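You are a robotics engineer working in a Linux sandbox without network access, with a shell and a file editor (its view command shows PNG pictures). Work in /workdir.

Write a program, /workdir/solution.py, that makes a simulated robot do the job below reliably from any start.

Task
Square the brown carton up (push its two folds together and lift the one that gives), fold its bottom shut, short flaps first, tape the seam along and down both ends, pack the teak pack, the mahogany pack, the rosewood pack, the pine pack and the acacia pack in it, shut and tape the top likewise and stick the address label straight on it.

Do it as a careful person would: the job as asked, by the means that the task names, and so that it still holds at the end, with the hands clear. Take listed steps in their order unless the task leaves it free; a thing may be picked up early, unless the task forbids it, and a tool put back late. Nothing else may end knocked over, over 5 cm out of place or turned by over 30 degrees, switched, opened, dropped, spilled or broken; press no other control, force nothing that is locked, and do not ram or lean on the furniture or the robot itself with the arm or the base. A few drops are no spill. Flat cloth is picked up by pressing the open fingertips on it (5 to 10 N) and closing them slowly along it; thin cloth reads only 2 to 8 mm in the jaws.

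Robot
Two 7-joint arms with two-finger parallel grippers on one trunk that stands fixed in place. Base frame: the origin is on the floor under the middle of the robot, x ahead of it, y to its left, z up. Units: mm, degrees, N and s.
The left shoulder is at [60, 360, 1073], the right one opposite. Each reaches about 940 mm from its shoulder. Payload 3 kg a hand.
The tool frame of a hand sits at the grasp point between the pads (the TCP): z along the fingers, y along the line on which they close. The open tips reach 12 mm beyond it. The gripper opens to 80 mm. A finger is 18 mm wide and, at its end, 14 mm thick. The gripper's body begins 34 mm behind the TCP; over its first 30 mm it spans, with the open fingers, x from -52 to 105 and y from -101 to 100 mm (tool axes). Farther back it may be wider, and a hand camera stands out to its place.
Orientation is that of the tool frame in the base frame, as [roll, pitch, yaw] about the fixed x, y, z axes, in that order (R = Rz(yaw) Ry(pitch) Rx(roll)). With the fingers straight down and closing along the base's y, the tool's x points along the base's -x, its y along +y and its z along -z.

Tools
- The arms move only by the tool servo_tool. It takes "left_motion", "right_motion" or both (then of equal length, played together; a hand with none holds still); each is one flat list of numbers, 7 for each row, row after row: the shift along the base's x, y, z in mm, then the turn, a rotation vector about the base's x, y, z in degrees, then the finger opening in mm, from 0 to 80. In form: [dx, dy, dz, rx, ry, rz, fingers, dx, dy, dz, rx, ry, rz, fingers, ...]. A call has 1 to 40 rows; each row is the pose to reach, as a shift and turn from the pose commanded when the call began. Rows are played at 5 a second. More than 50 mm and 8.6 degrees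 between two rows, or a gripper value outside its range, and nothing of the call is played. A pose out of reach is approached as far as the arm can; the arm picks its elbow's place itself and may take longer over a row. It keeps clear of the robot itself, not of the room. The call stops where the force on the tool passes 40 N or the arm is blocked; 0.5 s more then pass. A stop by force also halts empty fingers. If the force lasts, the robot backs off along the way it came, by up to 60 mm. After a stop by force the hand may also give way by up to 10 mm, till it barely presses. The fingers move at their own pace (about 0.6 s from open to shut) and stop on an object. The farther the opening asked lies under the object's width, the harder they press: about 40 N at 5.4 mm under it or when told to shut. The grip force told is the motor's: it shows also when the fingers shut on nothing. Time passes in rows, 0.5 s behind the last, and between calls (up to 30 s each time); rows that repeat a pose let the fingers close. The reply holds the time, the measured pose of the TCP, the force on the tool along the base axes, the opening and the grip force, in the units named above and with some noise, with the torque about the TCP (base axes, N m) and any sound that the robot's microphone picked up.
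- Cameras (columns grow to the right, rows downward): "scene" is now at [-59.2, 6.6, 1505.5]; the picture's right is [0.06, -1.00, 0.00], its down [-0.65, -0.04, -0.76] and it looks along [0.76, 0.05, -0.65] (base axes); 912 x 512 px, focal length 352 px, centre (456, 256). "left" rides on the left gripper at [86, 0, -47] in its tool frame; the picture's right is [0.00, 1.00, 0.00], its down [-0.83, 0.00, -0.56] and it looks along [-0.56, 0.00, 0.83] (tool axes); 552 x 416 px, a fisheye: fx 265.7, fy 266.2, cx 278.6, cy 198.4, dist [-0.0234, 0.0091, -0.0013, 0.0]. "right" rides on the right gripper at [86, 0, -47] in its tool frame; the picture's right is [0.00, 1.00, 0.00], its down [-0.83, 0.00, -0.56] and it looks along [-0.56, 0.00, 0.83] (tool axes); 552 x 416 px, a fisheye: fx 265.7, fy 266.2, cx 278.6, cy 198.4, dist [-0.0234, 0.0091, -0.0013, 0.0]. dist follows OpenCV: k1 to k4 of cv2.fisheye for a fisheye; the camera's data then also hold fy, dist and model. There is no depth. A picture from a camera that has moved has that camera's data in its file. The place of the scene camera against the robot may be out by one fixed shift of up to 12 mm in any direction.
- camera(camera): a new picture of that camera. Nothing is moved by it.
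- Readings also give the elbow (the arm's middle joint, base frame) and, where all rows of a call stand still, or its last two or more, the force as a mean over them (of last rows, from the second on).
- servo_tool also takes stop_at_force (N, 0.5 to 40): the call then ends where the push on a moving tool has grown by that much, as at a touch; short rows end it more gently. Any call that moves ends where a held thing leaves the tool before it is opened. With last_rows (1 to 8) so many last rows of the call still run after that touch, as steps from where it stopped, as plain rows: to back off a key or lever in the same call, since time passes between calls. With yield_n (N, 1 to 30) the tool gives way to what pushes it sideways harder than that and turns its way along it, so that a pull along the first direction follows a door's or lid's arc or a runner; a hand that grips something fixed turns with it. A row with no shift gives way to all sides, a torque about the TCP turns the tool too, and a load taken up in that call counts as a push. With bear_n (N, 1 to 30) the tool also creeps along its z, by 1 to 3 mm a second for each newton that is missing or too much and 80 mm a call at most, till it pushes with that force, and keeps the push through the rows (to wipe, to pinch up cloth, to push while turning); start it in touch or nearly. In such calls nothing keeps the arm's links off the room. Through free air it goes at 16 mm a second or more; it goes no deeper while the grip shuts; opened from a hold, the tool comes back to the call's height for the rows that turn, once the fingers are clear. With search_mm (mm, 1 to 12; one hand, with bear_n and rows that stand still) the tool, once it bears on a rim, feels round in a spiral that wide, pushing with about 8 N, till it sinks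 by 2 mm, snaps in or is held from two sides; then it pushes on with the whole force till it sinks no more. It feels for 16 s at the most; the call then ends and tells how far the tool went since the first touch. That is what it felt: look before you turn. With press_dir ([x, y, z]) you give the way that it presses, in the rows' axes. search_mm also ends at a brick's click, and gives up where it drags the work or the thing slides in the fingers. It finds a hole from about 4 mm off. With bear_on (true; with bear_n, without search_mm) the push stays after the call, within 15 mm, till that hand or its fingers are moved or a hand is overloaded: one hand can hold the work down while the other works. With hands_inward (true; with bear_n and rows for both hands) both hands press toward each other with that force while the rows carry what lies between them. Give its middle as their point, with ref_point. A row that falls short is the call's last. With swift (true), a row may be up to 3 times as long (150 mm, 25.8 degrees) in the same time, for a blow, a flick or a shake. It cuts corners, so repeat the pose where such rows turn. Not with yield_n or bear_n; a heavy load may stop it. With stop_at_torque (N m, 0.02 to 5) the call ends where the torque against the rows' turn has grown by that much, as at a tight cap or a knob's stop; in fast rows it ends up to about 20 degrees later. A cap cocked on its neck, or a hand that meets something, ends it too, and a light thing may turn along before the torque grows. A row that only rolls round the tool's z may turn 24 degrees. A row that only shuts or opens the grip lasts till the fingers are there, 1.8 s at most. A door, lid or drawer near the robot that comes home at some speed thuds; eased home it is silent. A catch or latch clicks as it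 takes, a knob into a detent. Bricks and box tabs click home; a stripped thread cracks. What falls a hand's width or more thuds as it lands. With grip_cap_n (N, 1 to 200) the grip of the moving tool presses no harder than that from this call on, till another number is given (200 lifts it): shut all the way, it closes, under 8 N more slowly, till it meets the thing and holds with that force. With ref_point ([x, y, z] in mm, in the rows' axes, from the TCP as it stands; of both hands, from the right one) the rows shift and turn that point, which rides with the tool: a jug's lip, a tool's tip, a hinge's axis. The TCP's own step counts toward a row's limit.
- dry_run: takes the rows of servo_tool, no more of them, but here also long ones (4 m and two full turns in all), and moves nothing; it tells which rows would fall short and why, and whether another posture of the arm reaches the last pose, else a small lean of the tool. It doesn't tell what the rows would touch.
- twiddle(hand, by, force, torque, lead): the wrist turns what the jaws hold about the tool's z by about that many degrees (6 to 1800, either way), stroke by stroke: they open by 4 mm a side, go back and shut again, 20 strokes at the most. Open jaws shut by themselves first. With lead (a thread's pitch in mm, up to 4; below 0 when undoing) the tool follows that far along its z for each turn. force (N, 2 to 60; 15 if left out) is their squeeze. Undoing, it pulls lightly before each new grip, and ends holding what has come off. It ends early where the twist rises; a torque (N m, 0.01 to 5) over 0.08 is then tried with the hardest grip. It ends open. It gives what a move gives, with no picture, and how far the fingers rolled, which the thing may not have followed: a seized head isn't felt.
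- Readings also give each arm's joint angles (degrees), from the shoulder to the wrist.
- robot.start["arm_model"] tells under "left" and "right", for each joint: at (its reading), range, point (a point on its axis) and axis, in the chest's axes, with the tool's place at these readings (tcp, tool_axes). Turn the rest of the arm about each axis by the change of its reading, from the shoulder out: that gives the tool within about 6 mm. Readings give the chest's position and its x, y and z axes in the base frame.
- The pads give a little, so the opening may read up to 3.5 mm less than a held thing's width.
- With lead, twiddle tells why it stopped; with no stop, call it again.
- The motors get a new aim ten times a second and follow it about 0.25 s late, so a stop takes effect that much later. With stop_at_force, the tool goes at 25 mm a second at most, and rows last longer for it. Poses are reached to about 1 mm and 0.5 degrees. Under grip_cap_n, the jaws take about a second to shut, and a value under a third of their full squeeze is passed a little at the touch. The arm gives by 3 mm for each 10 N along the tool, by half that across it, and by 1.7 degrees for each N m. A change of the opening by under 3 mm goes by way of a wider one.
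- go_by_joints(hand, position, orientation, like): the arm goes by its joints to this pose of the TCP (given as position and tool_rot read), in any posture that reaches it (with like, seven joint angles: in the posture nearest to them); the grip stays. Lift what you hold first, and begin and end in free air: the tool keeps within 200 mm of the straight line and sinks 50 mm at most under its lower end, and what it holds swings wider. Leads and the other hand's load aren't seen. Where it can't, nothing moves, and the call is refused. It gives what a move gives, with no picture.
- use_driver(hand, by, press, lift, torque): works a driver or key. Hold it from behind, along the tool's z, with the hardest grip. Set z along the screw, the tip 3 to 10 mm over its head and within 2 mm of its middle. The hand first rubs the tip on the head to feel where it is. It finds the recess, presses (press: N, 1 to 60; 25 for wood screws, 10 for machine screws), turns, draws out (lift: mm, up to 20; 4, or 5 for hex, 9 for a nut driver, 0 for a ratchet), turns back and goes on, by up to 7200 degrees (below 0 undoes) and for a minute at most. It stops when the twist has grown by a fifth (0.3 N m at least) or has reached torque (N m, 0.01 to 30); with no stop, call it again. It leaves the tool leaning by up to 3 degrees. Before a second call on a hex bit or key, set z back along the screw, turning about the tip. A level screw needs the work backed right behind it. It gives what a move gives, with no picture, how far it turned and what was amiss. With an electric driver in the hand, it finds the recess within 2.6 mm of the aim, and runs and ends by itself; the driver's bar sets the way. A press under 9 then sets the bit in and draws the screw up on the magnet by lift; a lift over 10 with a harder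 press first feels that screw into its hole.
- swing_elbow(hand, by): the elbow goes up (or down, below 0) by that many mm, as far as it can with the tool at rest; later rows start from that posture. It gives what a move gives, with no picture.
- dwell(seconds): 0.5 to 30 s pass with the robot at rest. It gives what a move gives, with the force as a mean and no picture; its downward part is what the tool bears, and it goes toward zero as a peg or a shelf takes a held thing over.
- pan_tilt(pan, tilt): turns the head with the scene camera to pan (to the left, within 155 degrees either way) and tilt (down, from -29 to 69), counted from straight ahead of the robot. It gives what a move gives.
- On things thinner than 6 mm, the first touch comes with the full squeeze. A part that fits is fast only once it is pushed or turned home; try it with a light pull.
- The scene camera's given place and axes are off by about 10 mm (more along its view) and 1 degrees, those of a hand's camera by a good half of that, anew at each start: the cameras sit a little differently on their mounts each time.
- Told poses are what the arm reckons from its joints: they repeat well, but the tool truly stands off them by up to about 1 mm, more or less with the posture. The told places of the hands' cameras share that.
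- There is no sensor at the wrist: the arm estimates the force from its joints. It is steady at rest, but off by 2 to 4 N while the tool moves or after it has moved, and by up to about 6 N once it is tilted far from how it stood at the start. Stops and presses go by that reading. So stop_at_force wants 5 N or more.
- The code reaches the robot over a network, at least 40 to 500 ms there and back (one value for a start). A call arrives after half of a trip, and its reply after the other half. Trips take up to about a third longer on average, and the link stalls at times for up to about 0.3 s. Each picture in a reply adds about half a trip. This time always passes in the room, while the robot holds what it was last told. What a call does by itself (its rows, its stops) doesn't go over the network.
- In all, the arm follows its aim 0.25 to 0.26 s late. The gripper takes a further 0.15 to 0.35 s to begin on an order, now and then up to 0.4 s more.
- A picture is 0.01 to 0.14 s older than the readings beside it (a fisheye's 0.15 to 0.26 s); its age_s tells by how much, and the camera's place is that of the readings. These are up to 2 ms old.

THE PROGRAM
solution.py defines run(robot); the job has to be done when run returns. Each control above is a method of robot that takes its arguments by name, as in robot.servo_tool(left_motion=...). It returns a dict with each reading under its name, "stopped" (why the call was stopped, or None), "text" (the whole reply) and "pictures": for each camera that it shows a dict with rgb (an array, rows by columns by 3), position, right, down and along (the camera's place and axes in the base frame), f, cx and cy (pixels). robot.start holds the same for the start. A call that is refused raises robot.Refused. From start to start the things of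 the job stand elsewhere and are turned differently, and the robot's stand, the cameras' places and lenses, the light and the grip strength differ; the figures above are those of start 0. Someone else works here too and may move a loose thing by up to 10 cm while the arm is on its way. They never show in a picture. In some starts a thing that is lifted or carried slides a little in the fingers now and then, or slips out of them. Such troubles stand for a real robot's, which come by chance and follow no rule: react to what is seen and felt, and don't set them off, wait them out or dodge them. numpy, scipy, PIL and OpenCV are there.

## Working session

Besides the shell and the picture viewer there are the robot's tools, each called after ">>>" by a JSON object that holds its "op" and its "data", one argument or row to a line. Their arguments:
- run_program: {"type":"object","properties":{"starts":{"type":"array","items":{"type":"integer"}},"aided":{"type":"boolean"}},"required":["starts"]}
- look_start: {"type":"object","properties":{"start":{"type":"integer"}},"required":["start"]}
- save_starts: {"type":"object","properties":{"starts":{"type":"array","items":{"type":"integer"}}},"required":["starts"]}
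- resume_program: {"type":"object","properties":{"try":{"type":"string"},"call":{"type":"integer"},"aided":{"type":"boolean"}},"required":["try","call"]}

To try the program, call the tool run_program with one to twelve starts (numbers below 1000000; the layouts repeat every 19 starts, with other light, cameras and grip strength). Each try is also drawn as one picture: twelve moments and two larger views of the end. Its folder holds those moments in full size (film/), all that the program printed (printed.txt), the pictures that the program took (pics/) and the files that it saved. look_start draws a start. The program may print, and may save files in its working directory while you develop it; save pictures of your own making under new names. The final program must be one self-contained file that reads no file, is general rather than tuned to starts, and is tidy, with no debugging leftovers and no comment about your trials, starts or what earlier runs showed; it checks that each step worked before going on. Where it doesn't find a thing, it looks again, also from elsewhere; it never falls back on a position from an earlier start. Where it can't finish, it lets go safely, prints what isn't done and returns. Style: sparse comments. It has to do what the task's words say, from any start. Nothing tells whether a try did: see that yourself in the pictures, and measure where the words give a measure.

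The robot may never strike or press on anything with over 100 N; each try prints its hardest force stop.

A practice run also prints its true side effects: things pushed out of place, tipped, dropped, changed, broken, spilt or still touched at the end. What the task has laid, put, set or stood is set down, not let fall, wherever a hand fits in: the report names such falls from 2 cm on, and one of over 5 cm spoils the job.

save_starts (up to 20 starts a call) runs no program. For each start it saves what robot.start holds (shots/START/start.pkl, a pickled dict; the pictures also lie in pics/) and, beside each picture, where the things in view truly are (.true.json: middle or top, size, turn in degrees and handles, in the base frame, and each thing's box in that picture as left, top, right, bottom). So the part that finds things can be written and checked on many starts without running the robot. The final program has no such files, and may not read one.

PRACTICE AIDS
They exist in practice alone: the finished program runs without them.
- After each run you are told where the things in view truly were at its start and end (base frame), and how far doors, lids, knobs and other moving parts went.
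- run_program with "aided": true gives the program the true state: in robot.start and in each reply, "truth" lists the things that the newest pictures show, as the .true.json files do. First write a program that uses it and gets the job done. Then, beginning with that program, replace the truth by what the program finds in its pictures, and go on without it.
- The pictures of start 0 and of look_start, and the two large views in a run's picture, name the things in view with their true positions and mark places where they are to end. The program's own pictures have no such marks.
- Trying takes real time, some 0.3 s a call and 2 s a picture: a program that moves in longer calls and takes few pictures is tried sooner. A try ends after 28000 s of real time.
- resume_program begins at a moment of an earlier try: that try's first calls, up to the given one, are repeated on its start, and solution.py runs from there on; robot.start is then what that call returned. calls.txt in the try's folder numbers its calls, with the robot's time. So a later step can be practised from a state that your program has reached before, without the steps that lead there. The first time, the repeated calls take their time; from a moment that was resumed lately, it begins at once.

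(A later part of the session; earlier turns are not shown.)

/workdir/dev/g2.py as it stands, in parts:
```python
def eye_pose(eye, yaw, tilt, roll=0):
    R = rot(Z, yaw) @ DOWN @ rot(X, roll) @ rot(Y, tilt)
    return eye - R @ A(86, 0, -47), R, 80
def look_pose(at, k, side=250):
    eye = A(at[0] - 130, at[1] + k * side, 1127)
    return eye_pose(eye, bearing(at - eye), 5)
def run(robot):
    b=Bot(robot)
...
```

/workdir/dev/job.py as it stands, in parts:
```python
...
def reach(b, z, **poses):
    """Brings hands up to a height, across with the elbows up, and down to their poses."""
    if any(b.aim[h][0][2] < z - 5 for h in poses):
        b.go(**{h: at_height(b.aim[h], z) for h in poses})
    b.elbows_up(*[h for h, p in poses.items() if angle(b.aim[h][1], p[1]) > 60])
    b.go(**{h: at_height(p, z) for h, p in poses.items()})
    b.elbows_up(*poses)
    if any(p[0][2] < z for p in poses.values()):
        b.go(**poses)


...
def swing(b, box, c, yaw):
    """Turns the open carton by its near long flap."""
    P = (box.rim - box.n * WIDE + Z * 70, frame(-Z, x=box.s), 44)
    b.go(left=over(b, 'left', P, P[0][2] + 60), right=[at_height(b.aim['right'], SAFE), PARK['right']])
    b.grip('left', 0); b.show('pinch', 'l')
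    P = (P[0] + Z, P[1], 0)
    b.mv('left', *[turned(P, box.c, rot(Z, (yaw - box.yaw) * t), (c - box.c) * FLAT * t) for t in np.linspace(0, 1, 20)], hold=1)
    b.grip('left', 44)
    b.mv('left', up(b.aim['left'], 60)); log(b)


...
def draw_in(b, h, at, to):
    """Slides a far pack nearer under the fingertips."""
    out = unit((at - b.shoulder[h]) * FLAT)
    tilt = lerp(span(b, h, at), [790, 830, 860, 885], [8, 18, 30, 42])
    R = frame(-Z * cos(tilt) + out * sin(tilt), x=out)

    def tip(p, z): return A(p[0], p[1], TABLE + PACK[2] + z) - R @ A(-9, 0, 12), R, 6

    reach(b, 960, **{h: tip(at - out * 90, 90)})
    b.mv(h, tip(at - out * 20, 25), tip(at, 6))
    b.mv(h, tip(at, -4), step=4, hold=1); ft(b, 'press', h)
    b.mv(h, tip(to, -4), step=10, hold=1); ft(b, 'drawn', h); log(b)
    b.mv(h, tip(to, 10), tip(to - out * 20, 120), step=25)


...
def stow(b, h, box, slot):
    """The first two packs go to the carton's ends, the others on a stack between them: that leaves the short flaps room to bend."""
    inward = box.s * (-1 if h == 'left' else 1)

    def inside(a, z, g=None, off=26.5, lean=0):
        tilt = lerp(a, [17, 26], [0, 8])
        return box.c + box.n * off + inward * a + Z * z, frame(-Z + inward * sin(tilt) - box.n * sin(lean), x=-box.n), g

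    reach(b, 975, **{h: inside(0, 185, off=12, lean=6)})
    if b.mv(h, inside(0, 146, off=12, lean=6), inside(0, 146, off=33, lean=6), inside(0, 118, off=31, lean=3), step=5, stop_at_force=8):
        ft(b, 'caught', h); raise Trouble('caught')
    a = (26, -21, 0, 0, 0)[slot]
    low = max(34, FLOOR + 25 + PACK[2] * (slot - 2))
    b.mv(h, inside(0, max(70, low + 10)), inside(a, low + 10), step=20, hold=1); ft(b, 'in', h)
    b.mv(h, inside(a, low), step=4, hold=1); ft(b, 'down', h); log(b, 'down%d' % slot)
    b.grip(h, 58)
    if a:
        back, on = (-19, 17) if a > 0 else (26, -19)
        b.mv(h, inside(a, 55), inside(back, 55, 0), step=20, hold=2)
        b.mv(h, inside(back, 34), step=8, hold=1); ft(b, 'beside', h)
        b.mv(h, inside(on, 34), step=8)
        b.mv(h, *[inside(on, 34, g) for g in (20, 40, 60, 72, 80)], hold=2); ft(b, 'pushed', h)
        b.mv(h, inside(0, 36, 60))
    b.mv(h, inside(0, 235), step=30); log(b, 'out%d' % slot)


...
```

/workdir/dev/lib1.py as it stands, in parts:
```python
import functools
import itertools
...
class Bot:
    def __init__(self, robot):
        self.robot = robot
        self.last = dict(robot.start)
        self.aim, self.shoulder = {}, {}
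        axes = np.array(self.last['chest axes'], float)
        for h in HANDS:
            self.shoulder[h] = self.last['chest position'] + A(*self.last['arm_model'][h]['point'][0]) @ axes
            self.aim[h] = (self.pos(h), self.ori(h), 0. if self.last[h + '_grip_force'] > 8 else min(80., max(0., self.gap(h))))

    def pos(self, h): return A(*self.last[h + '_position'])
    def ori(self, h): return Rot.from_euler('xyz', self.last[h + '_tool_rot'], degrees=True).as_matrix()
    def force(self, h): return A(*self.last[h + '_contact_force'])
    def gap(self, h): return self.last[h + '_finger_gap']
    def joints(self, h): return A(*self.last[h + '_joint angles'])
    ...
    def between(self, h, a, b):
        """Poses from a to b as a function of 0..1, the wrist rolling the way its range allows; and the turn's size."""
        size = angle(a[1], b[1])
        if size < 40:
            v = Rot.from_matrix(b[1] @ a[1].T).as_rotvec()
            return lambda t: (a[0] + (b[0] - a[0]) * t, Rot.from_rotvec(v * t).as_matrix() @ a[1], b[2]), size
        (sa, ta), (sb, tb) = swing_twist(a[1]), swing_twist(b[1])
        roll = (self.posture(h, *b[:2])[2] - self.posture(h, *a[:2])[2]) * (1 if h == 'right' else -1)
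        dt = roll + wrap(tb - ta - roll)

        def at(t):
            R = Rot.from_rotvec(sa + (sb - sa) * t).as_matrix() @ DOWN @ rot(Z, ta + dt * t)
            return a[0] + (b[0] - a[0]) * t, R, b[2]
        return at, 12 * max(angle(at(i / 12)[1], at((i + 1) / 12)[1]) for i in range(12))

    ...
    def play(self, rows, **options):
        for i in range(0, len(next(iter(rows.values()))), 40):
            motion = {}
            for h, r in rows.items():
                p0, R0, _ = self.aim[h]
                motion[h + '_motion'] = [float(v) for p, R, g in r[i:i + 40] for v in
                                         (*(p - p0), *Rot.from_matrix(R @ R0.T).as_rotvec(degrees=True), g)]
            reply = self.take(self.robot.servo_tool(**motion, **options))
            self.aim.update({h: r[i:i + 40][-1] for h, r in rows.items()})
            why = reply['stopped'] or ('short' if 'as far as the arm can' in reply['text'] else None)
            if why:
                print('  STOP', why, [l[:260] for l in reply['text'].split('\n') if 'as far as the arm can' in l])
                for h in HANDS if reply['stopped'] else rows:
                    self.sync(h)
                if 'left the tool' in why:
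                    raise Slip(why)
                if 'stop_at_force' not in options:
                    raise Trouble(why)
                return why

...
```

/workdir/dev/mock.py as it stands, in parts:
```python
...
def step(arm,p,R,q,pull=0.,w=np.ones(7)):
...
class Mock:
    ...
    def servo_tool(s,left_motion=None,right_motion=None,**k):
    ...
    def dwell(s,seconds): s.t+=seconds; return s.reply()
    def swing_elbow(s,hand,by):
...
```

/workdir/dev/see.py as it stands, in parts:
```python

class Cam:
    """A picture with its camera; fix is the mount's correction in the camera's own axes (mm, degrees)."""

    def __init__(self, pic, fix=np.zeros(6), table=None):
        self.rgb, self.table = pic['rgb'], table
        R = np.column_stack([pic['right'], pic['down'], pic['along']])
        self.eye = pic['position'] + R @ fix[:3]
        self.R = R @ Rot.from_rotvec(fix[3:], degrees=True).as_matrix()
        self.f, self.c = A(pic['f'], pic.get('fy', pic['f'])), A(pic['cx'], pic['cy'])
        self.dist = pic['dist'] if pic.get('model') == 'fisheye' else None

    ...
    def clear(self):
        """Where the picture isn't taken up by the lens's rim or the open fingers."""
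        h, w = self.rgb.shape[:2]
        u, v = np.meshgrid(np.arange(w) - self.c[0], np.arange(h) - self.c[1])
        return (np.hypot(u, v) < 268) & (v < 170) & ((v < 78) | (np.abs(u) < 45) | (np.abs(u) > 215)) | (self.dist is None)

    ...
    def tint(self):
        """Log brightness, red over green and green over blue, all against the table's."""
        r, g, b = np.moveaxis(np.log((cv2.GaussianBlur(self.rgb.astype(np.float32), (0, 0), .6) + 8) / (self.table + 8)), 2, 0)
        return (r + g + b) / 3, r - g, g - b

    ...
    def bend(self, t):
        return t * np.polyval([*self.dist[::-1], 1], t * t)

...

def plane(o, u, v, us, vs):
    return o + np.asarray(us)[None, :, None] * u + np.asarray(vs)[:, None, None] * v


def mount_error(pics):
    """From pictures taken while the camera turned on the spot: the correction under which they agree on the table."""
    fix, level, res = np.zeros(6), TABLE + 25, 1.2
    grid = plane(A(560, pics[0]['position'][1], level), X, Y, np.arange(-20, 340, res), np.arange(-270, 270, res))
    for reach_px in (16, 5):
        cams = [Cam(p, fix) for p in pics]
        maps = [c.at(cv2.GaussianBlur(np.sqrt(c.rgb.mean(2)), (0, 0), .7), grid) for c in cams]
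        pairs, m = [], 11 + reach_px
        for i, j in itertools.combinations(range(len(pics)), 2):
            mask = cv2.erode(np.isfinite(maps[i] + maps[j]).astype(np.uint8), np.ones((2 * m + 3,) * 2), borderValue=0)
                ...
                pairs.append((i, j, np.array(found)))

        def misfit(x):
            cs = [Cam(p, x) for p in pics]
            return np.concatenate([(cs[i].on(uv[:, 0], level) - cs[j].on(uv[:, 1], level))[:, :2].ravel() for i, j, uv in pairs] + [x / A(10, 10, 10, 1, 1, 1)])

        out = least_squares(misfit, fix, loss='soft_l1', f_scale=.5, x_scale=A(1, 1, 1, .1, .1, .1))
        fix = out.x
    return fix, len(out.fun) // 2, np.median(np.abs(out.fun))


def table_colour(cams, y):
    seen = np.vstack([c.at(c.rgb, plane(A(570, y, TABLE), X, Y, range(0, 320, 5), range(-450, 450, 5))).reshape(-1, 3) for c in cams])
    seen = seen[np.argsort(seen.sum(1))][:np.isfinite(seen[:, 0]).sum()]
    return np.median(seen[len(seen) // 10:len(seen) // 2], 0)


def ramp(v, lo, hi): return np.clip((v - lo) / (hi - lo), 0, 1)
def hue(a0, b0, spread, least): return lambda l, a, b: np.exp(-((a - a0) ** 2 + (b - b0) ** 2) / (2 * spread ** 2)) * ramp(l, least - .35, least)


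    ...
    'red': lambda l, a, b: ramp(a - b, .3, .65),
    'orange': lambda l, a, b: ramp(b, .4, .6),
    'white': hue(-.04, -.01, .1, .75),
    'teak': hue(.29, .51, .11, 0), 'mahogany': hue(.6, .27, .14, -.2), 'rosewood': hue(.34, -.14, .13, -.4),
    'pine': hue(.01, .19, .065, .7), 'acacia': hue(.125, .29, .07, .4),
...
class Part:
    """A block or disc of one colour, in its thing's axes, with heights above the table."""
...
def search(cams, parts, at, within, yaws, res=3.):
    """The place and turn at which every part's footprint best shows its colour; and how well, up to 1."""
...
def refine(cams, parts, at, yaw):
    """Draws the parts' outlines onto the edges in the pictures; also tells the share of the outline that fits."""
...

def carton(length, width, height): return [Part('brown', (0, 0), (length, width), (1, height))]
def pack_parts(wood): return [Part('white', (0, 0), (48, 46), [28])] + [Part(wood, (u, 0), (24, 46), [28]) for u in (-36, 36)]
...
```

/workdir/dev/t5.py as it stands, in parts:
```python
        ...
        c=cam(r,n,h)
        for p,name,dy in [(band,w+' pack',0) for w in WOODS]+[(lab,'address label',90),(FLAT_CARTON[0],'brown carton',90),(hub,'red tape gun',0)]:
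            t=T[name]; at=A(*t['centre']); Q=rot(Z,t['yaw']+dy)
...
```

```bash
cd /workdir/dev; cat > p1.py <<'EOF'
"""Squares a flat carton, tapes its bottom shut, packs five packs, tapes the top shut and labels it."""
import functools
import itertools

import cv2
import numpy as np
from scipy.optimize import least_squares
from scipy.spatial.transform import Rotation as Rot

X, Y, Z = np.eye(3)
FLAT = X + Y
HANDS = ('left', 'right')
TABLE = 740.
lerp = np.interp
norm = np.linalg.norm


class Trouble(Exception):
    pass


def expect(holds, otherwise):
    if not holds:
        raise Trouble(otherwise)


# Geometry. A pose is (place, axes, finger opening).

def A(*v): return np.array(v, float)
def sin(d): return np.sin(np.radians(d))
def cos(d): return np.cos(np.radians(d))
def unit(v): return v / norm(v)
def rot(axis, deg): return Rot.from_rotvec(unit(axis) * np.radians(deg)).as_matrix()
def angle(Ra, Rb): return np.degrees(Rot.from_matrix(Rb @ Ra.T).magnitude())
def heading(yaw): return A(cos(yaw), sin(yaw), 0)
def bearing(v): return np.degrees(np.arctan2(v[1], v[0]))
def wrap(a, period=360): return (a + period / 2) % period - period / 2
def ramp(v, lo, hi): return np.clip((v - lo) / (hi - lo), 0, 1)
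def shifted(pose, d): return (pose[0] + d, *pose[1:])
def up(pose, h): return shifted(pose, Z * h)
def at_height(pose, z): return up(pose, max(0, z - pose[0][2]))
def turned(pose, c, Q, d=0): return c + d + Q @ (pose[0] - c), Q @ pose[1], pose[2]
def plane(o, u, v, us, vs): return o + np.asarray(us)[None, :, None] * u + np.asarray(vs)[:, None, None] * v


def frame(z, x):
    z = unit(z)
    x = unit(x - z * (x @ z))
    return np.column_stack([x, np.cross(z, x), z])


DOWN = frame(-Z, -X)


def swing_twist(R):
    k = np.cross(-Z, R[:, 2])
    swing = k / (norm(k) + 1e-12) * np.arccos(np.clip(-R[2, 2], -1, 1))
    T = DOWN.T @ Rot.from_rotvec(-swing).as_matrix() @ R
    return swing, bearing(T[:, 0])


def patch(at, yaw, half, shift=(0, 0)):
    """A rectangle on the table."""
    Q = np.array([[cos(yaw), -sin(yaw)], [sin(yaw), cos(yaw)]])
    return at[:2] + Q @ shift, Q, A(*half)


def room(these, those):
    """The least gap between two sets of rectangles."""
    gaps = [1e3]
    for (p, P, h), (q, Q, k) in itertools.product(these, those):
        C = np.abs(P.T @ Q)
        gaps.append(max(*(np.abs((q - p) @ P) - h - C @ k), *(np.abs((q - p) @ Q) - k - C.T @ h)))
    return min(gaps)


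# The robot

SAFE = 1080.
PARK = {'left': (A(430, 470, 1100), DOWN, 80), 'right': (A(430, -470, 1100), DOWN, 80)}


class Bot:
    def __init__(self, robot):
        self.robot, self.last = robot, dict(robot.start)
        self.aim = {h: (self.pos(h), self.ori(h), 80) for h in HANDS}
        self.shoulder = {h: self.last['chest position'] + A(*self.last['arm_model'][h]['point'][0]) @ np.array(self.last['chest axes'])
                         for h in HANDS}
        self.sounds, self.pictures = [], {}
        self.mount, self.table = {}, {}

    def pos(self, h): return A(*self.last[h + '_position'])
    def ori(self, h): return Rot.from_euler('xyz', self.last[h + '_tool_rot'], degrees=True).as_matrix()
    def gap(self, h): return self.last[h + '_finger_gap']
    def holds(self, h): return self.aim[h][2] == 0 and self.gap(h) > 10
    def span(self, h, p): return norm((p - self.shoulder[h])[:2])

    def give(self, h):
        """How far the hand is pushed off its aim: about 1.8 N for each mm."""
        return self.pos(h) - self.aim[h][0]

    def take(self, reply):
        self.last.update(reply)
        for line in reply['text'].split('\n'):
            if line.startswith('heard:'):
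                self.sounds += line[6:].replace(',', ' ').split()
        return reply

    def roll(self, h, pose):
        """The last joint's angle at a pose, with the elbow up."""
        p, R = pose[:2]
        z, S = R[:, 2], self.shoulder[h]
        fore = unit(p - S - 100 * Z)
        for _ in range(3):
            side = unit(fore - z * (fore @ z))
            to = p - 207 * z - 88 * side - S
            d = unit(to)
            a = np.degrees(np.arccos(np.clip((to @ to + 393 ** 2 - 327 ** 2) / (786 * norm(to)), -1, 1))) - 12
            fore = d * cos(a) - unit(Z - d * d[2]) * sin(a)
        return wrap(bearing(side @ R * A(-1, 1, 1)) * (1 if h == 'right' else -1) + 45) - 45

    def between(self, h, a, b):
        """Poses from a to b as a function of 0..1, the wrist rolling the way its range allows; and the turn's size."""
        size = angle(a[1], b[1])
        if size < 40:
            v = Rot.from_matrix(b[1] @ a[1].T).as_rotvec()
            return lambda t: (a[0] + (b[0] - a[0]) * t, Rot.from_rotvec(v * t).as_matrix() @ a[1], b[2]), size
        (sa, ta), (sb, tb) = swing_twist(a[1]), swing_twist(b[1])
        roll = (self.roll(h, b) - self.roll(h, a)) * (1 if h == 'right' else -1)
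        twist = roll + wrap(tb - ta - roll)

        def at(t):
            return a[0] + (b[0] - a[0]) * t, Rot.from_rotvec(sa + (sb - sa) * t).as_matrix() @ DOWN @ rot(Z, ta + twist * t), b[2]
        return at, 12 * max(angle(at(i / 12)[1], at((i + 1) / 12)[1]) for i in range(12))

    def go(self, left=None, right=None, step=45., turn=8.2, hold=0, **options):
        """Takes each hand through its list of poses; what a pose leaves out stays as it is."""
        ways = {h: w if isinstance(w, list) else [w] for h, w in zip(HANDS, (left, right)) if w is not None}
        now = {h: self.aim[h] for h in ways}
        rows = {h: [] for h in ways}
        for k in range(max(map(len, ways.values()))):
            legs, n = {}, 1
            for h, w in ways.items():
                to = tuple(c if v is None else v for v, c in zip((*w[min(k, len(w) - 1)], None, None), now[h]))
                legs[h], size = self.between(h, now[h], to)
                n = max(n, int(np.ceil(max(norm(to[0] - now[h][0]) / step, size / turn) - 1e-6)))
                now[h] = to
            for h in ways:
                rows[h] += [legs[h]((i + 1) / n) for i in range(n)]
        self.play({h: r + r[-1:] * hold for h, r in rows.items()}, **options)

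    def play(self, rows, **options):
        self.pictures = {}
        for i in range(0, len(next(iter(rows.values()))), 40):
            motion = {}
            for h, r in rows.items():
                p0, R0, _ = self.aim[h]
                motion[h + '_motion'] = [float(v) for p, R, g in r[i:i + 40]
                                         for v in (*(p - p0), *Rot.from_matrix(R @ R0.T).as_rotvec(degrees=True), g)]
            reply = self.take(self.robot.servo_tool(**motion, **options))
            self.aim.update({h: r[i:i + 40][-1] for h, r in rows.items()})
            if reply['stopped'] or 'as far as the arm can' in reply['text']:
                for h in HANDS if reply['stopped'] else rows:
                    self.aim[h] = (self.pos(h), self.ori(h), self.aim[h][2])
                raise Trouble(reply['stopped'] or 'a pose is out of reach')

    def mv(self, h, *way, **options):
        self.go(**{h: list(way)}, **options)

    def grip(self, h, opening, hold=1):
        self.mv(h, (None, None, opening), hold=hold)

    def elbows_up(self, hands):
        for h in hands:
            with contextlib.suppress(self.robot.Refused):
                self.take(self.robot.swing_elbow(hand=h, by=300))

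    def reach(self, z, **poses):
        """Brings hands up to a height, across with the elbows up, and down to their poses."""
        if any(self.aim[h][0][2] < z - 5 for h in poses):
            self.go(**{h: at_height(self.aim[h], z) for h in poses})
        self.elbows_up([h for h, p in poses.items() if angle(self.aim[h][1], p[1]) > 60])
        self.go(**{h: at_height(p, z) for h, p in poses.items()})
        self.elbows_up(poses)
        if any(p[0][2] < z for p in poses.values()):
            self.go(**poses)

    def park(self, *hands):
        self.reach(1000, **{h: PARK[h] for h in hands or HANDS})

    def shoot(self, camera):
        if camera not in self.pictures:
            picture = self.take(self.robot.camera(camera=camera))['pictures'][camera]
            self.pictures[camera] = Cam(picture, self.mount.get(camera, np.zeros(6)), self.table.get(camera))
        return self.pictures[camera]
EOF
sed -i 's/^import functools$/import contextlib\nimport functools/' p1.py
python3 - <<'EOF'
s=open('see.py').read()
s=s.replace("\n\nclass Cam:","\n\n# Seeing\n\nclass Cam:",1)
s=s.replace('''def plane(o, u, v, us, vs):
    return o + np.asarray(us)[None, :, None] * u + np.asarray(vs)[:, None, None] * v


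''','''def eye_pose(eye, yaw, tilt, roll=0):
    """The hand's pose for its camera at eye; with no tilt the fingers point down and it looks 34 degrees ahead."""
    R = rot(Z, yaw) @ DOWN @ rot(X, roll) @ rot(Y, tilt)
    return eye - R @ A(86, 0, -47), R, 80


''')
s=s.replace("def ramp(v, lo, hi): return np.clip((v - lo) / (hi - lo), 0, 1)\n","")
s=s.replace("def hue(a0, b0, spread, least): return lambda","def hue(a0, b0, spread, least):\n    return lambda")
s=s.replace("    'orange': lambda l, a, b: ramp(b, .4, .6),\n","")
s=s.replace("self.rgb, self.table = pic['rgb'], table","self.pic, self.rgb, self.table = pic, pic['rgb'], table")
s=s.replace("self.eye = pic['position'] + R @ fix[:3]","self.eye = pic['position'] + R @ fix[:3] - Z * SAG")
s=s.replace("# Seeing\n\n","# Seeing\n\nSAG = 1.5\n\n\n")
s=s.replace("    return fix, len(out.fun) // 2, np.median(np.abs(out.fun))","    expect(len(out.fun) > 120 and np.median(np.abs(out.fun)) < 1, \"a hand camera's pictures don't agree\")\n    return fix")
s=s[:s.index("def carton(length")]
s+='''def find(cams, parts, at, within, yaws):
    """A thing's place on the table and its turn, or None."""
    score, at, yaw = search(cams, parts, at, within, yaws)
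    if score > .4:
        at, yaw, fit = refine(cams, parts, at, yaw)
        if fit > .35:
            return at, yaw
'''
open('p2.py','w').write(s)
EOF
cat > p3.py <<'EOF'


# The things

WOODS = ('teak', 'mahogany', 'rosewood', 'pine', 'acacia')
LONG, WIDE, CARD = 121.5, 87., 1.75
BASE = LONG + CARD, WIDE + CARD
BOTTOM_UP, UPRIGHT = 183., 98.2
PACK, FLOOR, FEEDER = 28., 3.5, 75.
LOOKS = {
    'flat carton': ([Part('brown', (0, -85), (273, 406), (2, 11))], range(-48, 49, 3)),
    'open carton': ([Part('brown', (0, 0), (273, 247), (1, 177))], range(-42, 43, 3)),
    'tape gun': ([Part('red', (-89, -17.5), (130, 22), (16, 42)), Part('red', (35.5, 9.5), (76, 76), [54.5], disc=True)], range(-180, 180, 5)),
    'label': ([Part('white', (0, 0), (114.6, 76.6), [FEEDER])], range(-90, 90, 5)),
    **{wood: ([Part('white', (0, 0), (47, 47), [PACK])] + [Part(wood, (u, 0), (25, 46), [PACK]) for u in (-35.5, 35.5)], range(-90, 90, 8))
       for wood in WOODS},
}


def footprint(name, at, yaw):
    if name == 'tape gun':
        return [patch(at, yaw, (88, 64), (66, 0)), patch(at, yaw, (67, 12), (-89, -17))]
    return [patch(at, yaw, (71, 60), (14, 0)) if name == 'label' else patch(at, yaw, (48, 23))]


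class Box:
    """A standing carton: its middle on the table, s along the seam, n across it, its upper creases at rim."""

    def __init__(self, c, yaw, hinge):
        self.c, self.yaw, self.hinge = A(c[0], c[1], TABLE), yaw, hinge
        self.s, self.n = heading(yaw), heading(yaw - 90)
        self.rim = self.c + Z * hinge
        self.top = self.rim + Z * 5.3
        self.base = [patch(self.c, yaw, BASE)]

    def facing(self, yaw):
        return Box(self.c, yaw + wrap(self.yaw - yaw, 180), self.hinge)


def seam_hold(box, h):
    """A fingertip on each long flap, at the seam's near end."""
    R = frame(-Z * cos(35) - box.s * sin(35), box.s)
    return box.top + box.s * 95 + Z * h - R @ A(9, 0, 12), R, 80


def side_hold(box, h, out=0):
    R = frame(-Z * cos(40) - box.n * sin(40), box.n)
    return box.top + box.n * (58 + out) - box.s * 10 + Z * h - R @ A(9, 0, 12), R, 60


def gun_grip(u, w, at, opening=0):
    """The hand on the gun's handle, pitched so that the handle's end bears on the camera and can't sag."""
    return at, frame(np.cross(u, w) * cos(19) + u * sin(19), -u), opening


def gun_pick(at, yaw):
    u, w = heading(yaw), heading(yaw - 90)
    return gun_grip(u, w, at + Z * 29 - u * 38 + w * 17, 50)


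def label_grip(tip, u, pitch, side, skew, opening=0):
    R = frame(u * cos(pitch) - Z * sin(pitch), side * np.cross(Z, u)) @ rot(Y, skew)
    return tip - R[:, 2] * 12, R, opening


# The job

NEAR = 780.
SEAM = 184.


class Job:
    def __init__(self, robot):
        self.b = Bot(robot)
        self.seen, self.middle = {}, 0.
        self.box = self.place = self.gun_rest = None
        self.gun_slid = np.zeros(3)

    def steps(self):
        def seal(end, bend):
            return [(f"fold the {end}'s short flaps", self.fold_short, *bend),
                    ('turn the carton', self.swing, SEAM - 180),
                    (f"fold the {end}'s long flaps", self.fold_long),
                    (f"tape the {end}'s seam and one end", self.tape, True),
                    ('turn the carton round', self.spin, SEAM + 180),
                    (f"tape the {end}'s other end", self.tape, False)]

        return [('find the things', self.take_stock),
                ('square the carton', self.square),
                ('stand it bottom up', self.stand_up),
                *seal('bottom', (160, 0, 4)),
                ('turn the carton', self.spin, 270),
                ('lay it on its side', self.lay_down),
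                ('stand it upright', self.set_upright),
                *[(f'pack the {wood} pack', self.pack, wood) for wood in WOODS],
                ('bring the carton to the middle', self.centre),
                *seal('top', (141, 9, 25)),
                ('stick the label on', self.label),
                ('put the tape gun back', self.tidy)]

    def attempt(self, step, *arguments):
        """Tries a step a few times; tells what went wrong last, or None."""
        for _ in range(4):
            try:
                return step(*arguments)
            except (Trouble, self.b.robot.Refused) as trouble:
                why = str(trouble)
                self.withdraw()
        return why

    def withdraw(self):
        """Sets down what the hands hold and brings them up clear."""
        b = self.b
        quietly = contextlib.suppress(Trouble, b.robot.Refused)
        apart = (b.aim['left'][0] - b.aim['right'][0]) * FLAT
        if norm(apart) < 330 and all(b.aim[h][2] for h in HANDS):
            with quietly:
                b.go(*[shifted(b.aim[h], unit(apart) * k * 18) for h, k in zip(HANDS, (1, -1))], step=10)
        for h in HANDS:
            with quietly:
                if b.holds(h):
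                    b.mv(h, up(b.aim[h], TABLE + 24 - b.aim[h][0][2]), stop_at_force=10)
            with quietly:
                if b.aim[h][2] == 0:
                    b.grip(h, 58)
            with quietly:
                b.mv(h, at_height(b.aim[h], 1030), step=25)
        with quietly:
            b.park()

    # Finding

    def take_stock(self):
        b = self.b
        b.park()
        b.table['scene'] = b.shoot('scene').table = table_colour([b.shoot('scene')], 0)
        flat = find([b.shoot('scene')], LOOKS['flat carton'][0], A(720, 50), (170, 450), LOOKS['flat carton'][1])
        self.middle = flat[0][1] - 60 if flat else 0.
        pics = {h: [] for h in HANDS}
        for yaw, *lean in ((0, 2), (0, 48), (70, 28), (0, 28, 25), (0, 28, -25), (-70, 28)):
            b.go(*[eye_pose(A(610, self.middle + k * 290, 1070), yaw * k, *lean) for k in (1, -1)], hold=1)
            for h in HANDS:
                pics[h].append(b.shoot(h).pic)
        cams = {}
        for h in HANDS:
            b.mount[h] = mount_error(pics[h])
            b.table[h] = table_colour([Cam(p, b.mount[h]) for p in pics[h]], self.middle)
            cams[h] = [Cam(p, b.mount[h], b.table[h]) for p in pics[h]]
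        for name in ('flat carton', 'tape gun', 'label', *WOODS):
            parts, yaws = LOOKS[name]
            rough = self.survey(parts, yaws)
            self.seen[name] = find(cams['left' if rough[0][1] > self.middle else 'right'], parts, rough[0], 50, yaws) or rough

    def survey(self, parts, yaws):
        """Searches the whole table, from the head and then from the hands at several places."""
        b, whole = self.b, (A(745, self.middle), (235, 720), yaws)
        if any(norm(b.aim[h][0] - PARK[h][0]) > 5 for h in HANDS):
            b.park()
        found = find([b.shoot('scene')], parts, *whole)
        for x, y, yaw in ((600, 260, 0), (680, 170, 0), (620, 430, -30)):
            if not found:
                b.reach(SAFE, **{h: eye_pose(A(x, self.middle + k * y, 1130), yaw * k, 5) for h, k in zip(HANDS, (1, -1))})
                found = find([b.shoot('left')], parts, *whole) or find([b.shoot('right')], parts, *whole)
        expect(found, 'it is nowhere to be seen')
        return found

    def locate(self, name, hover, z, drift=15):
        """Looks at a thing from the poses that hover gives for it, till it is where the hands came to see it."""
        b, (parts, yaws) = self.b, LOOKS[name]
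        for _ in range(5):
            at, yaw = self.seen[name]
            poses = hover(at, yaw)
            b.reach(z, **poses)
            found = find([b.shoot(h) for h in poses], parts, at, 130, yaws)
            self.seen[name] = found or self.survey(parts, yaws)
            if found and norm(found[0] - at) < drift and abs(wrap(found[1] - yaw, 180)) < drift:
                return found
        raise Trouble(f"the {name} can't be made out")

    def overview(self, at, _=None):
        eyes = [A(at[0] - 130, at[1] + k * 250, SAFE + 45) for k in (1, -1)]
        return {h: eye_pose(eye, bearing(at - eye), 5) for h, eye in zip(HANDS, eyes)}

    def see_box(self):
        """Measures the standing carton; its yaw is the one nearest to what was expected."""
        b, box = self.b, self.box
        parts, at = [Part('brown', (0, 0), 2 * A(*BASE), (1, box.hinge))], box.c
        for _ in range(4):
            poses = self.overview(at)
            if any(norm(b.aim[h][0] - poses[h][0]) > 40 for h in HANDS):
                b.reach(box.rim[2] + 130, **poses)
            found = find([b.shoot(h) for h in HANDS], parts, at, 130, range(0, 180, 4))
            if found and norm(found[0] - at) < 40:
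                self.box = Box(*found, box.hinge).facing(box.yaw)
                return self.box
            at = (found or self.survey(parts, range(0, 180, 4)))[0]
        raise Trouble("the carton can't be made out")

    def others(self, *but):
        return [p for name, pose in self.seen.items() if name not in but and 'carton' not in name for p in footprint(name, *pose)]

    def choose_place(self):
        """The place nearest the robot's middle where the carton has room to turn."""
        at, yaw = self.seen['tape gun']
        others = self.others() + footprint('tape gun', at + self.gun_shift(at, yaw, []), yaw)

        def cost(c):
            free = room([patch(c, turn, BASE) for turn in range(0, 180, 20)], others)
            return abs(c[1] + 20) / 10 + (675 - c[0]) / 3 + max(0, 30 - free) + 3 * max(0, 12 - free)
        self.place = min((A(x, y, TABLE) for x in (660, 675) for y in range(-170, 171, 10)), key=cost)

    # Setting the carton up

    def square(self):
        """Squeezes the folds till the right one rises, then lifts that one past square, since the card springs back."""
        b = self.b

        def at_fold(o, e, side, a, z, tilt, opening, ahead=0):
            R = frame(-Z * cos(tilt) - side * e * sin(tilt), side * e)
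            return o + e * a + np.cross(e, Z) * ahead + Z * z - R @ A(-9, 0, 12), R, opening

        def hover(at, yaw):
            return {h: at_fold(at, heading(yaw + 90), k, a, 110, 5, 80) for h, k, a in zip(HANDS, (1, -1), (125, -295))}

        o, yaw = self.locate('flat carton', hover, 900)
        f, e = heading(yaw), heading(yaw + 90)

        def squeeze(t, pre):
            shift, tilt = 170 * (cos(2) - cos(t)), lerp(t, [40, 64], [5, 21])
            return (at_fold(o, e, 1, 120 + 3.5 * sin(t) - shift - pre, 1 + 18 * sin(tilt), tilt, 60),
                    at_fold(o, e, -1, -121.5 - 170 * cos(t) - shift + pre, 170 * sin(t) - 1, -12, 30, -8))

        def lift(t, pre=None, down=None):
            pre = lerp(t, [6, 12, 25, 80, 92], [4, 6, 3, 2.5, 1]) if pre is None else pre
            down = lerp(t, [75, 88, 110, 130], [1, 7, 5, 3]) if down is None else down
            foot = -120 - 170 * (cos(2) - cos(min(t, 75)))
            rock, rise = lerp(t, [25, 75, 88, 100], [0, 12, 12, 0]), lerp(t, [25, 75, 88], [0, 12, 12])
            tilt, wall = max(5 + rise, min(t, 88) - 40), t + rock
            left = at_fold(o, e, 1, foot + 240 * cos(rise) + 3.5 * sin(wall) - pre - 4 * sin(tilt), 2.6 + 240 * sin(rise), tilt, 60)
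            u, v = e * cos(rock) + Z * sin(rock), Z * cos(rock) - e * sin(rock)
            R = frame(-v * cos(12) + u * sin(12), -f)
            touch = -3.5 * sin(wall) + (9 - 3.5 * cos(wall)) * .21 if wall < 78 else max((9 * cos(wall) - 3.5) / sin(wall), -9.2)
            corner = o + e * (foot - 170 * cos(t)) + Z * (3.5 + 170 * sin(t))
            return left, (corner + u * (touch + pre) - v * (9 + down) - R @ A(0, -30, 12), R, 60)

        def both(pairs, **options):
            b.go(*map(list, zip(*pairs)), **options)

        both([[up(p, 22) for p in squeeze(2, -7)]], step=25)
        both([squeeze(2, -7)], step=5)
        both([squeeze(2, 16)], step=4, hold=2)
        expect((b.give('left') - b.give('right')) @ e > 12, "the folds aren't between the hands")
        both([squeeze(t, lerp(t, [4, 10, 22], [16, 9, 3])) for t in (3, 4, 5, 6, 7, 8, 10, 12, *range(13, 65, 3))], hold=1)
        b.robot.dwell(seconds=6)
        back = [(squeeze(t, lerp(t, [12, 30], [-8, 0]))[0], squeeze(t, 0)[1]) for t in range(60, 11, -4)]
        both(back + [(back[-1][0], shifted(back[-1][1], Z * z - e * 6)) for z in (0, 70)])
        left, right = lift(6, -8, 0)
        b.go(left, [up(right, 70), up(right, 25), right], step=25)
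        both([lift(t) for t in (6, *range(6, 88, 3), 88)], hold=1)
        b.go([shifted(lift(88)[0], e * a + Z * z) for a, z in ((0, -15), (8, -20), (25, -15), (50, 30), (150, 160))],
             [lift(t)[1] for t in (90, 93, 96, 100, 100)], step=12)
        b.mv('right', *[lift(t)[1] for t in np.arange(100, 133, 2.5)], hold=2)
        b.robot.dwell(seconds=15)
        off = shifted(lift(100, -2, -2)[1], Z * 4 - e * 30)
        b.mv('right', *[lift(t, -2, -2)[1] for t in range(130, 100, -5)], off)
        b.mv('right', shifted(off, e * 70), step=8, hold=1)
        b.mv('right', shifted(off, e * 55), shifted(off, e * 55 + Z * 80))
        self.seen['open carton'] = o - e * 121, yaw
        self.locate('open carton', self.overview, 1000, 40)

    def roll(self, middle, yaw, grip, to):
        """Takes the carton by its end walls and turns it a quarter away from the robot; middle and to are the walls'."""
        b, s, n = self.b, heading(yaw), heading(yaw - 90)

        def hands(pre, Q=np.eye(3), d=0):
            poses = []
            for k in (1, -1):
                R = frame(-s * k * cos(25) + n * sin(25), -n)
                poses.append(turned((middle + grip + s * k * (123.5 - pre) - R @ A(9, 0, 12), R, 20), middle, Q, d))
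            return poses

        def held():
            expect((b.give('left') - b.give('right')) @ unit(b.pos('left') - b.pos('right')) > 7, "the carton isn't between the hands")

        b.reach(1000, **{h: up(p, 45) for h, p in zip(HANDS, hands(-40))})
        b.go(*hands(-15), step=20)
        b.go(*hands(7), step=6, hold=2)
        held()
        way = []
        for a in (0, 5, 15, 30, 45, 60, 75, 85, 90):
            z = lerp(a, [0, 15, 45, 75, 90], [max(860, middle[2] + 20), 905, 935, max(900, to[2] + 35), to[2] + 15])
            k = ramp(a, 15, 85)
            way.append(hands(7, rot(Z, (90 - yaw) * k) @ rot(s, a), (to - middle) * FLAT * k + Z * (z - middle[2])))
        b.go(*map(list, zip(*way)), hold=1)
        held()
        Q = rot(Z, 90 - yaw) @ rot(s, 90)
        b.go(*hands(7, Q, to - middle - Z), step=5, hold=1)
        b.go(*hands(-8, Q, to - middle - Z), step=5)
        b.go(*[[p, at_height(p, 1000)] for p in hands(-40, Q, to - middle + Z * 30)])

    def stand_up(self):
        at, yaw = self.locate('open carton', self.overview, 1000, 40)
        self.choose_place()
        self.roll(at + Z * 88.5, yaw + 90, Z * 52 - heading(yaw) * 3, self.place + Z * 137)
        self.box = Box(self.place, 90, BOTTOM_UP)

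    def lay_down(self):
        box = self.see_box().facing(90)
        self.roll(box.c + Z * 135, box.yaw, Z * 5, self.place + X * 42 + Z * 88.5)
        self.box = Box(self.place, 90, 2 * WIDE)

    def set_upright(self):
        box = self.see_box().facing(90)
        self.roll(box.c + box.n * 42 + Z * 88.5, box.yaw, Z * 52 - box.n * 25, self.place + Z * 53.3)
        self.box = Box(self.place, 90, UPRIGHT)

    # Turning it

    def swing(self, yaw, to=None):
        """Turns and slides the open carton by its near long flap."""
        b, to = self.b, self.place if to is None else to
        for _ in range(4):
            box = self.see_box().facing((90 + yaw) / 2)
            if norm(box.c - to) < 12 and abs(box.yaw - yaw) < 5:
                return
            pinch = box.rim - box.n * WIDE + Z * 70, frame(-Z, box.s), 44
            b.reach(pinch[0][2] + 60, left=up(pinch, 40), right=PARK['right'])
            b.mv('left', pinch, step=10)
            b.grip('left', 0)
            expect(b.gap('left') > 1, "the flap isn't between the fingers")
            n = int(max(abs(yaw - box.yaw) / 4.5, norm(to - box.c) / 12)) + 2
            b.mv('left', *[turned(up(pinch, 1), box.c, rot(Z, (yaw - box.yaw) * t), (to - box.c) * t)[:2] for t in np.linspace(0, 1, n)], hold=1)
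            b.grip('left', 44)
            b.mv('left', up(b.aim['left'], 60))
            self.box = Box(to, yaw, box.hinge)
        raise Trouble("the carton doesn't follow the hand")

    def centre(self):
        self.choose_place()
        self.swing(90)

    def spin(self, yaw):
        """Turns the shut carton between both hands, by one pair of walls after the other."""
        b, first = self.b, 45 - 1.6 * bearing(self.place)
        for _ in range(3):
            box = self.see_box()
            if norm(box.c - self.place) < 15 and abs(yaw - box.yaw) < 5:
                return
            while abs(yaw - box.yaw) > 1e-3:
                quarters = int(np.floor((box.yaw - first + 1) / 90))
                side = box.yaw - 90 * quarters
                turn = min(yaw - box.yaw, first + 90 - side)

                def hands(pre, t=0., lift=0):
                    poses = []
                    for n in (heading(side), -heading(side)):
                        R = frame(-Z * cos(8) - n * sin(8), n)
                        pose = box.top + n * (BASE[quarters % 2] - pre) + Z * (lift - 24) - R @ A(-9, 0, 12), R, 70
                        poses.append(turned(pose, box.c, rot(Z, turn * t), (self.place - box.c) * t))
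                    return poses

                b.reach(box.top[2] + 45, **dict(zip(HANDS, hands(-14, 0, 35))))
                b.go(*hands(-14), step=12)
                b.go(*hands(4.5), step=6, hold=1)
                expect((b.give('left') - b.give('right')) @ heading(side) > 3, "the carton isn't between the hands")
                b.go(*map(list, zip(*[hands(4.5, t) for t in np.linspace(0, 1, int(abs(turn) / 6 + norm(self.place - box.c) / 15) + 2)])), hold=1)
                b.go(*map(list, zip(hands(-2, 1), hands(-14, 1), hands(-14, 1, 55))), step=25)
                self.box = box = Box(self.place, box.yaw + turn, box.hinge)
        raise Trouble("the carton doesn't follow the hands")

    # Shutting it

    def fold_short(self, most, push, wait):
        """Bends both short flaps far into the carton, so that they spring back no higher than level."""
        b, box = self.b, self.see_box().facing(90)

        def hands(a, h):
            return [(box.rim + k * box.s * (LONG - a + 54) + box.n * 26 + Z * (h + 12), frame(-Z, -box.n), 80) for k in (1, -1)]

        def both(path, **options):
            b.go(*map(list, zip(*[hands(*p) for p in path])), **options)

        def touch(t):
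            if t <= 90:
                d = lerp(t, [0, 90], [56, 45])
                return A(d * sin(t) - CARD * cos(t), d * cos(t) + CARD * sin(t))
            a = lerp(t, [90, 130, 150, 165], [45, 45, 32, 24])
            return A(a, CARD / sin(t) - (a - 14) * np.tan(np.radians(t - 90)))

        b.reach(box.rim[2] + 130, **dict(zip(HANDS, hands(-25, 100))))
        both([(-25, 60)], step=15)
        press = A(-.6, -.8) * push
        both([(-6, 56), *map(touch, (*range(0, 130, 6), *np.linspace(130, most, 8))), touch(most) + press / 2, touch(most) + press], hold=2)
        felt = min(norm(b.give(h)) for h in HANDS)
        b.robot.dwell(seconds=wait)
        both([*map(touch, np.linspace(most, 90, 6)), (42, 20), (35, 50), (0, 120)], step=25)
        expect(felt > 2, "a short flap wasn't under the finger")

    def fold_long(self):
        b, box = self.b, self.see_box().facing(SEAM)

        def hands(t, pre, d=58):
            poses = []
            for n in (box.n, -box.n):
                R = frame(-Z * cos(30) - n * sin(30), n)
                along, out = Z * cos(t) - n * sin(t), n * cos(t) + Z * sin(t)
                poses.append((box.rim + Z * 3.5 + n * WIDE + along * d + out * (CARD + 9 * abs(R[:, 0] @ out) - pre) - R[:, 2] * 12, R, 60))
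            return poses

        def both(path, **options):
            b.go(*map(list, zip(*[hands(*p) for p in path])), **options)

        b.reach(box.rim[2] + 135, **dict(zip(HANDS, hands(0, -20, 100))))
        both([(0, -18)], step=15)
        both([(0, -5), *[(t, 1) for t in range(0, 91, 5)], (90, 4)], hold=5)
        gives = [b.give(h)[2] for h in HANDS]
        both([*[(t, -3) for t in range(85, 36, -8)], (37, -25, 110)])
        expect(min(gives) > 1.5 and max(gives) < 9, "the long flaps don't lie flat")

    # Taping

    def gun_shift(self, at, yaw, walls):
        """The least shift of the gun that leaves the hand room beside the label feeder."""
        tall = footprint('label', *self.seen['label']) + walls

        def cost(d):
            hand = room([patch(at + d, yaw, (45, 101), (-62, -17))], tall)
            return norm(d) + 6 * max(0, 8 - hand) + 9 * max(0, 5 - room(footprint('tape gun', at + d, yaw), tall))
        return min((heading(yaw + t) * d for t in range(0, 360, 30) for d in range(0, 101, 10)), key=cost)

    def see_gun(self):
        return self.locate('tape gun', lambda at, yaw: {'right': eye_pose(at - heading(yaw) * 125 + Z * 235, yaw, 0)}, 950)

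    def slide_gun(self, at, yaw, by):
        b, u = self.b, heading(yaw)
        pose = at + Z * 46 - u * 45 + heading(yaw - 90) * 17, frame(-Z, -u), 50
        b.mv('right', up(pose, 30))
        b.mv('right', pose, hold=1, stop_at_force=15)
        b.grip('right', 0, hold=2)
        expect(b.holds('right'), "the gun's handle isn't between the fingers")
        b.mv('right', shifted(pose, by)[:2], step=8, hold=1)
        b.grip('right', 50)
        b.mv('right', up(b.aim['right'], 60))
        self.seen['tape gun'] = at + by, yaw

    def take_gun(self, box):
        b, (at, yaw) = self.b, self.see_gun()
        by = self.gun_shift(at, yaw, box.base)
        if norm(by):
            self.slide_gun(at, yaw, by)
            self.gun_slid += 0 if self.gun_rest else by
            at, yaw = self.see_gun()
        self.gun_rest = self.gun_rest or (at, yaw)
        b.mv('right', up(gun_pick(at, yaw), 45))
        b.mv('right', gun_pick(at, yaw), hold=1, stop_at_force=15)
        b.grip('right', 0, hold=3)
        if not 18 < b.gap('right') < 26:
            b.grip('right', 60)
            raise Trouble("the gun's handle isn't between the fingers")

    def bear(self, pose, normal, give):
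        """Presses the roller on a face till the arm gives by that much; tells how far past the pose its aim then is."""
        depth = give
        for _ in range(6):
            self.b.mv('right', shifted(pose, -normal * depth), step=3, hold=2)
            short = give - self.b.give('right') @ normal
            if abs(short) < .8:
                return depth
            depth += 1.1 * short
        raise Trouble("the roller doesn't find the carton")

    def lay_strip(self, box, roller, begin, whole):
        b, end = self.b, BASE[0] + 13
        sink = self.bear(roller(begin, 13, -10), Z, 4.2)
        if whole:
            b.mv('right', roller(15, 13 - sink, -10), step=8, hold=1)
            expect('rip' in b.sounds, "the tape doesn't take")
            b.mv('left', seam_hold(box, 5), shifted(seam_hold(box, 40), box.s * 25), shifted(seam_hold(box, 60), box.s * 30 + box.n * 150),
                 side_hold(box, 50, 45), side_hold(box, 8), step=30)
            b.mv('left', side_hold(box, -7), step=5, hold=1)
            sink += self.bear(roller(15, 17.2 - sink, -10), Z, 4.2) - 4.2
        b.mv('right', roller(end - 18, 13 - sink, -10), step=8, hold=1)
        r = 18.5 - sink
        b.mv('right', *[roller(end - 13 + r * sin(a), r * cos(a), -10 - 80 * a / 90) for a in (0, 22, 45, 68, 90)], roller(end - 13 + r, -9, -90))
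        wall = end - 14.5 + r
        wall -= self.bear(roller(wall, -9, -90), box.s, 3.6)
        b.mv('right', roller(wall, -52, -90), step=4, hold=2)
        b.sounds.clear()
        wall += 4.5
        b.mv('right', roller(wall + 3, -54, -60), roller(wall + 1, -54, -48))
        for depth, lean in ((3, -42), (7, -40), (11, -38)):
            if 'snap' not in b.sounds:
                b.mv('right', roller(wall - depth, -54, lean), step=4, turn=3, hold=1)
        b.mv('right', roller(end + 30, -45, -42), roller(end + 30, 60, -30), step=25)

    def tape(self, whole):
        """Lays a strip toward the robot and down the near end: over the whole seam, or from its last third."""
        b, box = self.b, self.see_box().facing(SEAM)
        self.box, begin = box, -88 if whole else 35
        hold = seam_hold if whole else side_hold

        def roller(a, z, lean):
            u, w = box.s * sin(lean) - Z * cos(lean), box.s * cos(lean) + Z * sin(lean)
            return gun_grip(u, w, box.top + box.s * a + Z * z - u * 179 - w * 33)

        self.take_gun(box)
        rest = gun_pick(*self.gun_rest)[:2]
        beside = shifted(roller(-20, 60, -20), -box.n * 190)
        level = A(650, beside[0][1] - 60, max(1060, beside[0][2])), rest[1]
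        back = [up(rest, 25)]
        try:
            b.reach(box.top[2] + 130, left=hold(box, 70))
            b.mv('left', hold(box, -7), step=10)
            b.mv('right', up(b.aim['right'], 60), step=10)
            back = [level, at_height(rest, 960), *back]
            b.mv('right', at_height(b.aim['right'], 960), level, beside, roller(begin, 60, -10))
            back = [shifted(roller(100, 70, -25), -box.n * 120), beside, *back]
            b.mv('right', roller(begin, 24, -10), step=15)
            b.sounds.clear()
            self.lay_strip(box, roller, begin, whole)
        finally:
            if b.holds('right'):
                if len(back) > 3 and b.aim['right'][1][:, 0] @ Z < .5:
                    b.mv('right', shifted(b.aim['right'], box.s * 30), roller(LONG + 45, 60, -30), step=25)
                b.mv('right', *[up(b.aim['right'], 20)] * (len(back) > 3), *back)
                b.mv('right', up(rest, 1), step=6, hold=1)
                b.grip('right', 50)
                self.seen['tape gun'], self.gun_rest = self.gun_rest, None
                b.go(*[at_height(b.aim[h], box.top[2] + 60) for h in HANDS], step=25)
        self.check_tape(box, begin)

    def check_tape(self, box, begin):
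        self.b.reach(box.top[2] + 110, left=self.overview(box.c)['left'], right=eye_pose(box.top + box.s * 250 + Z * 190, SEAM - 180, -8))
        cam = self.b.shoot('right')
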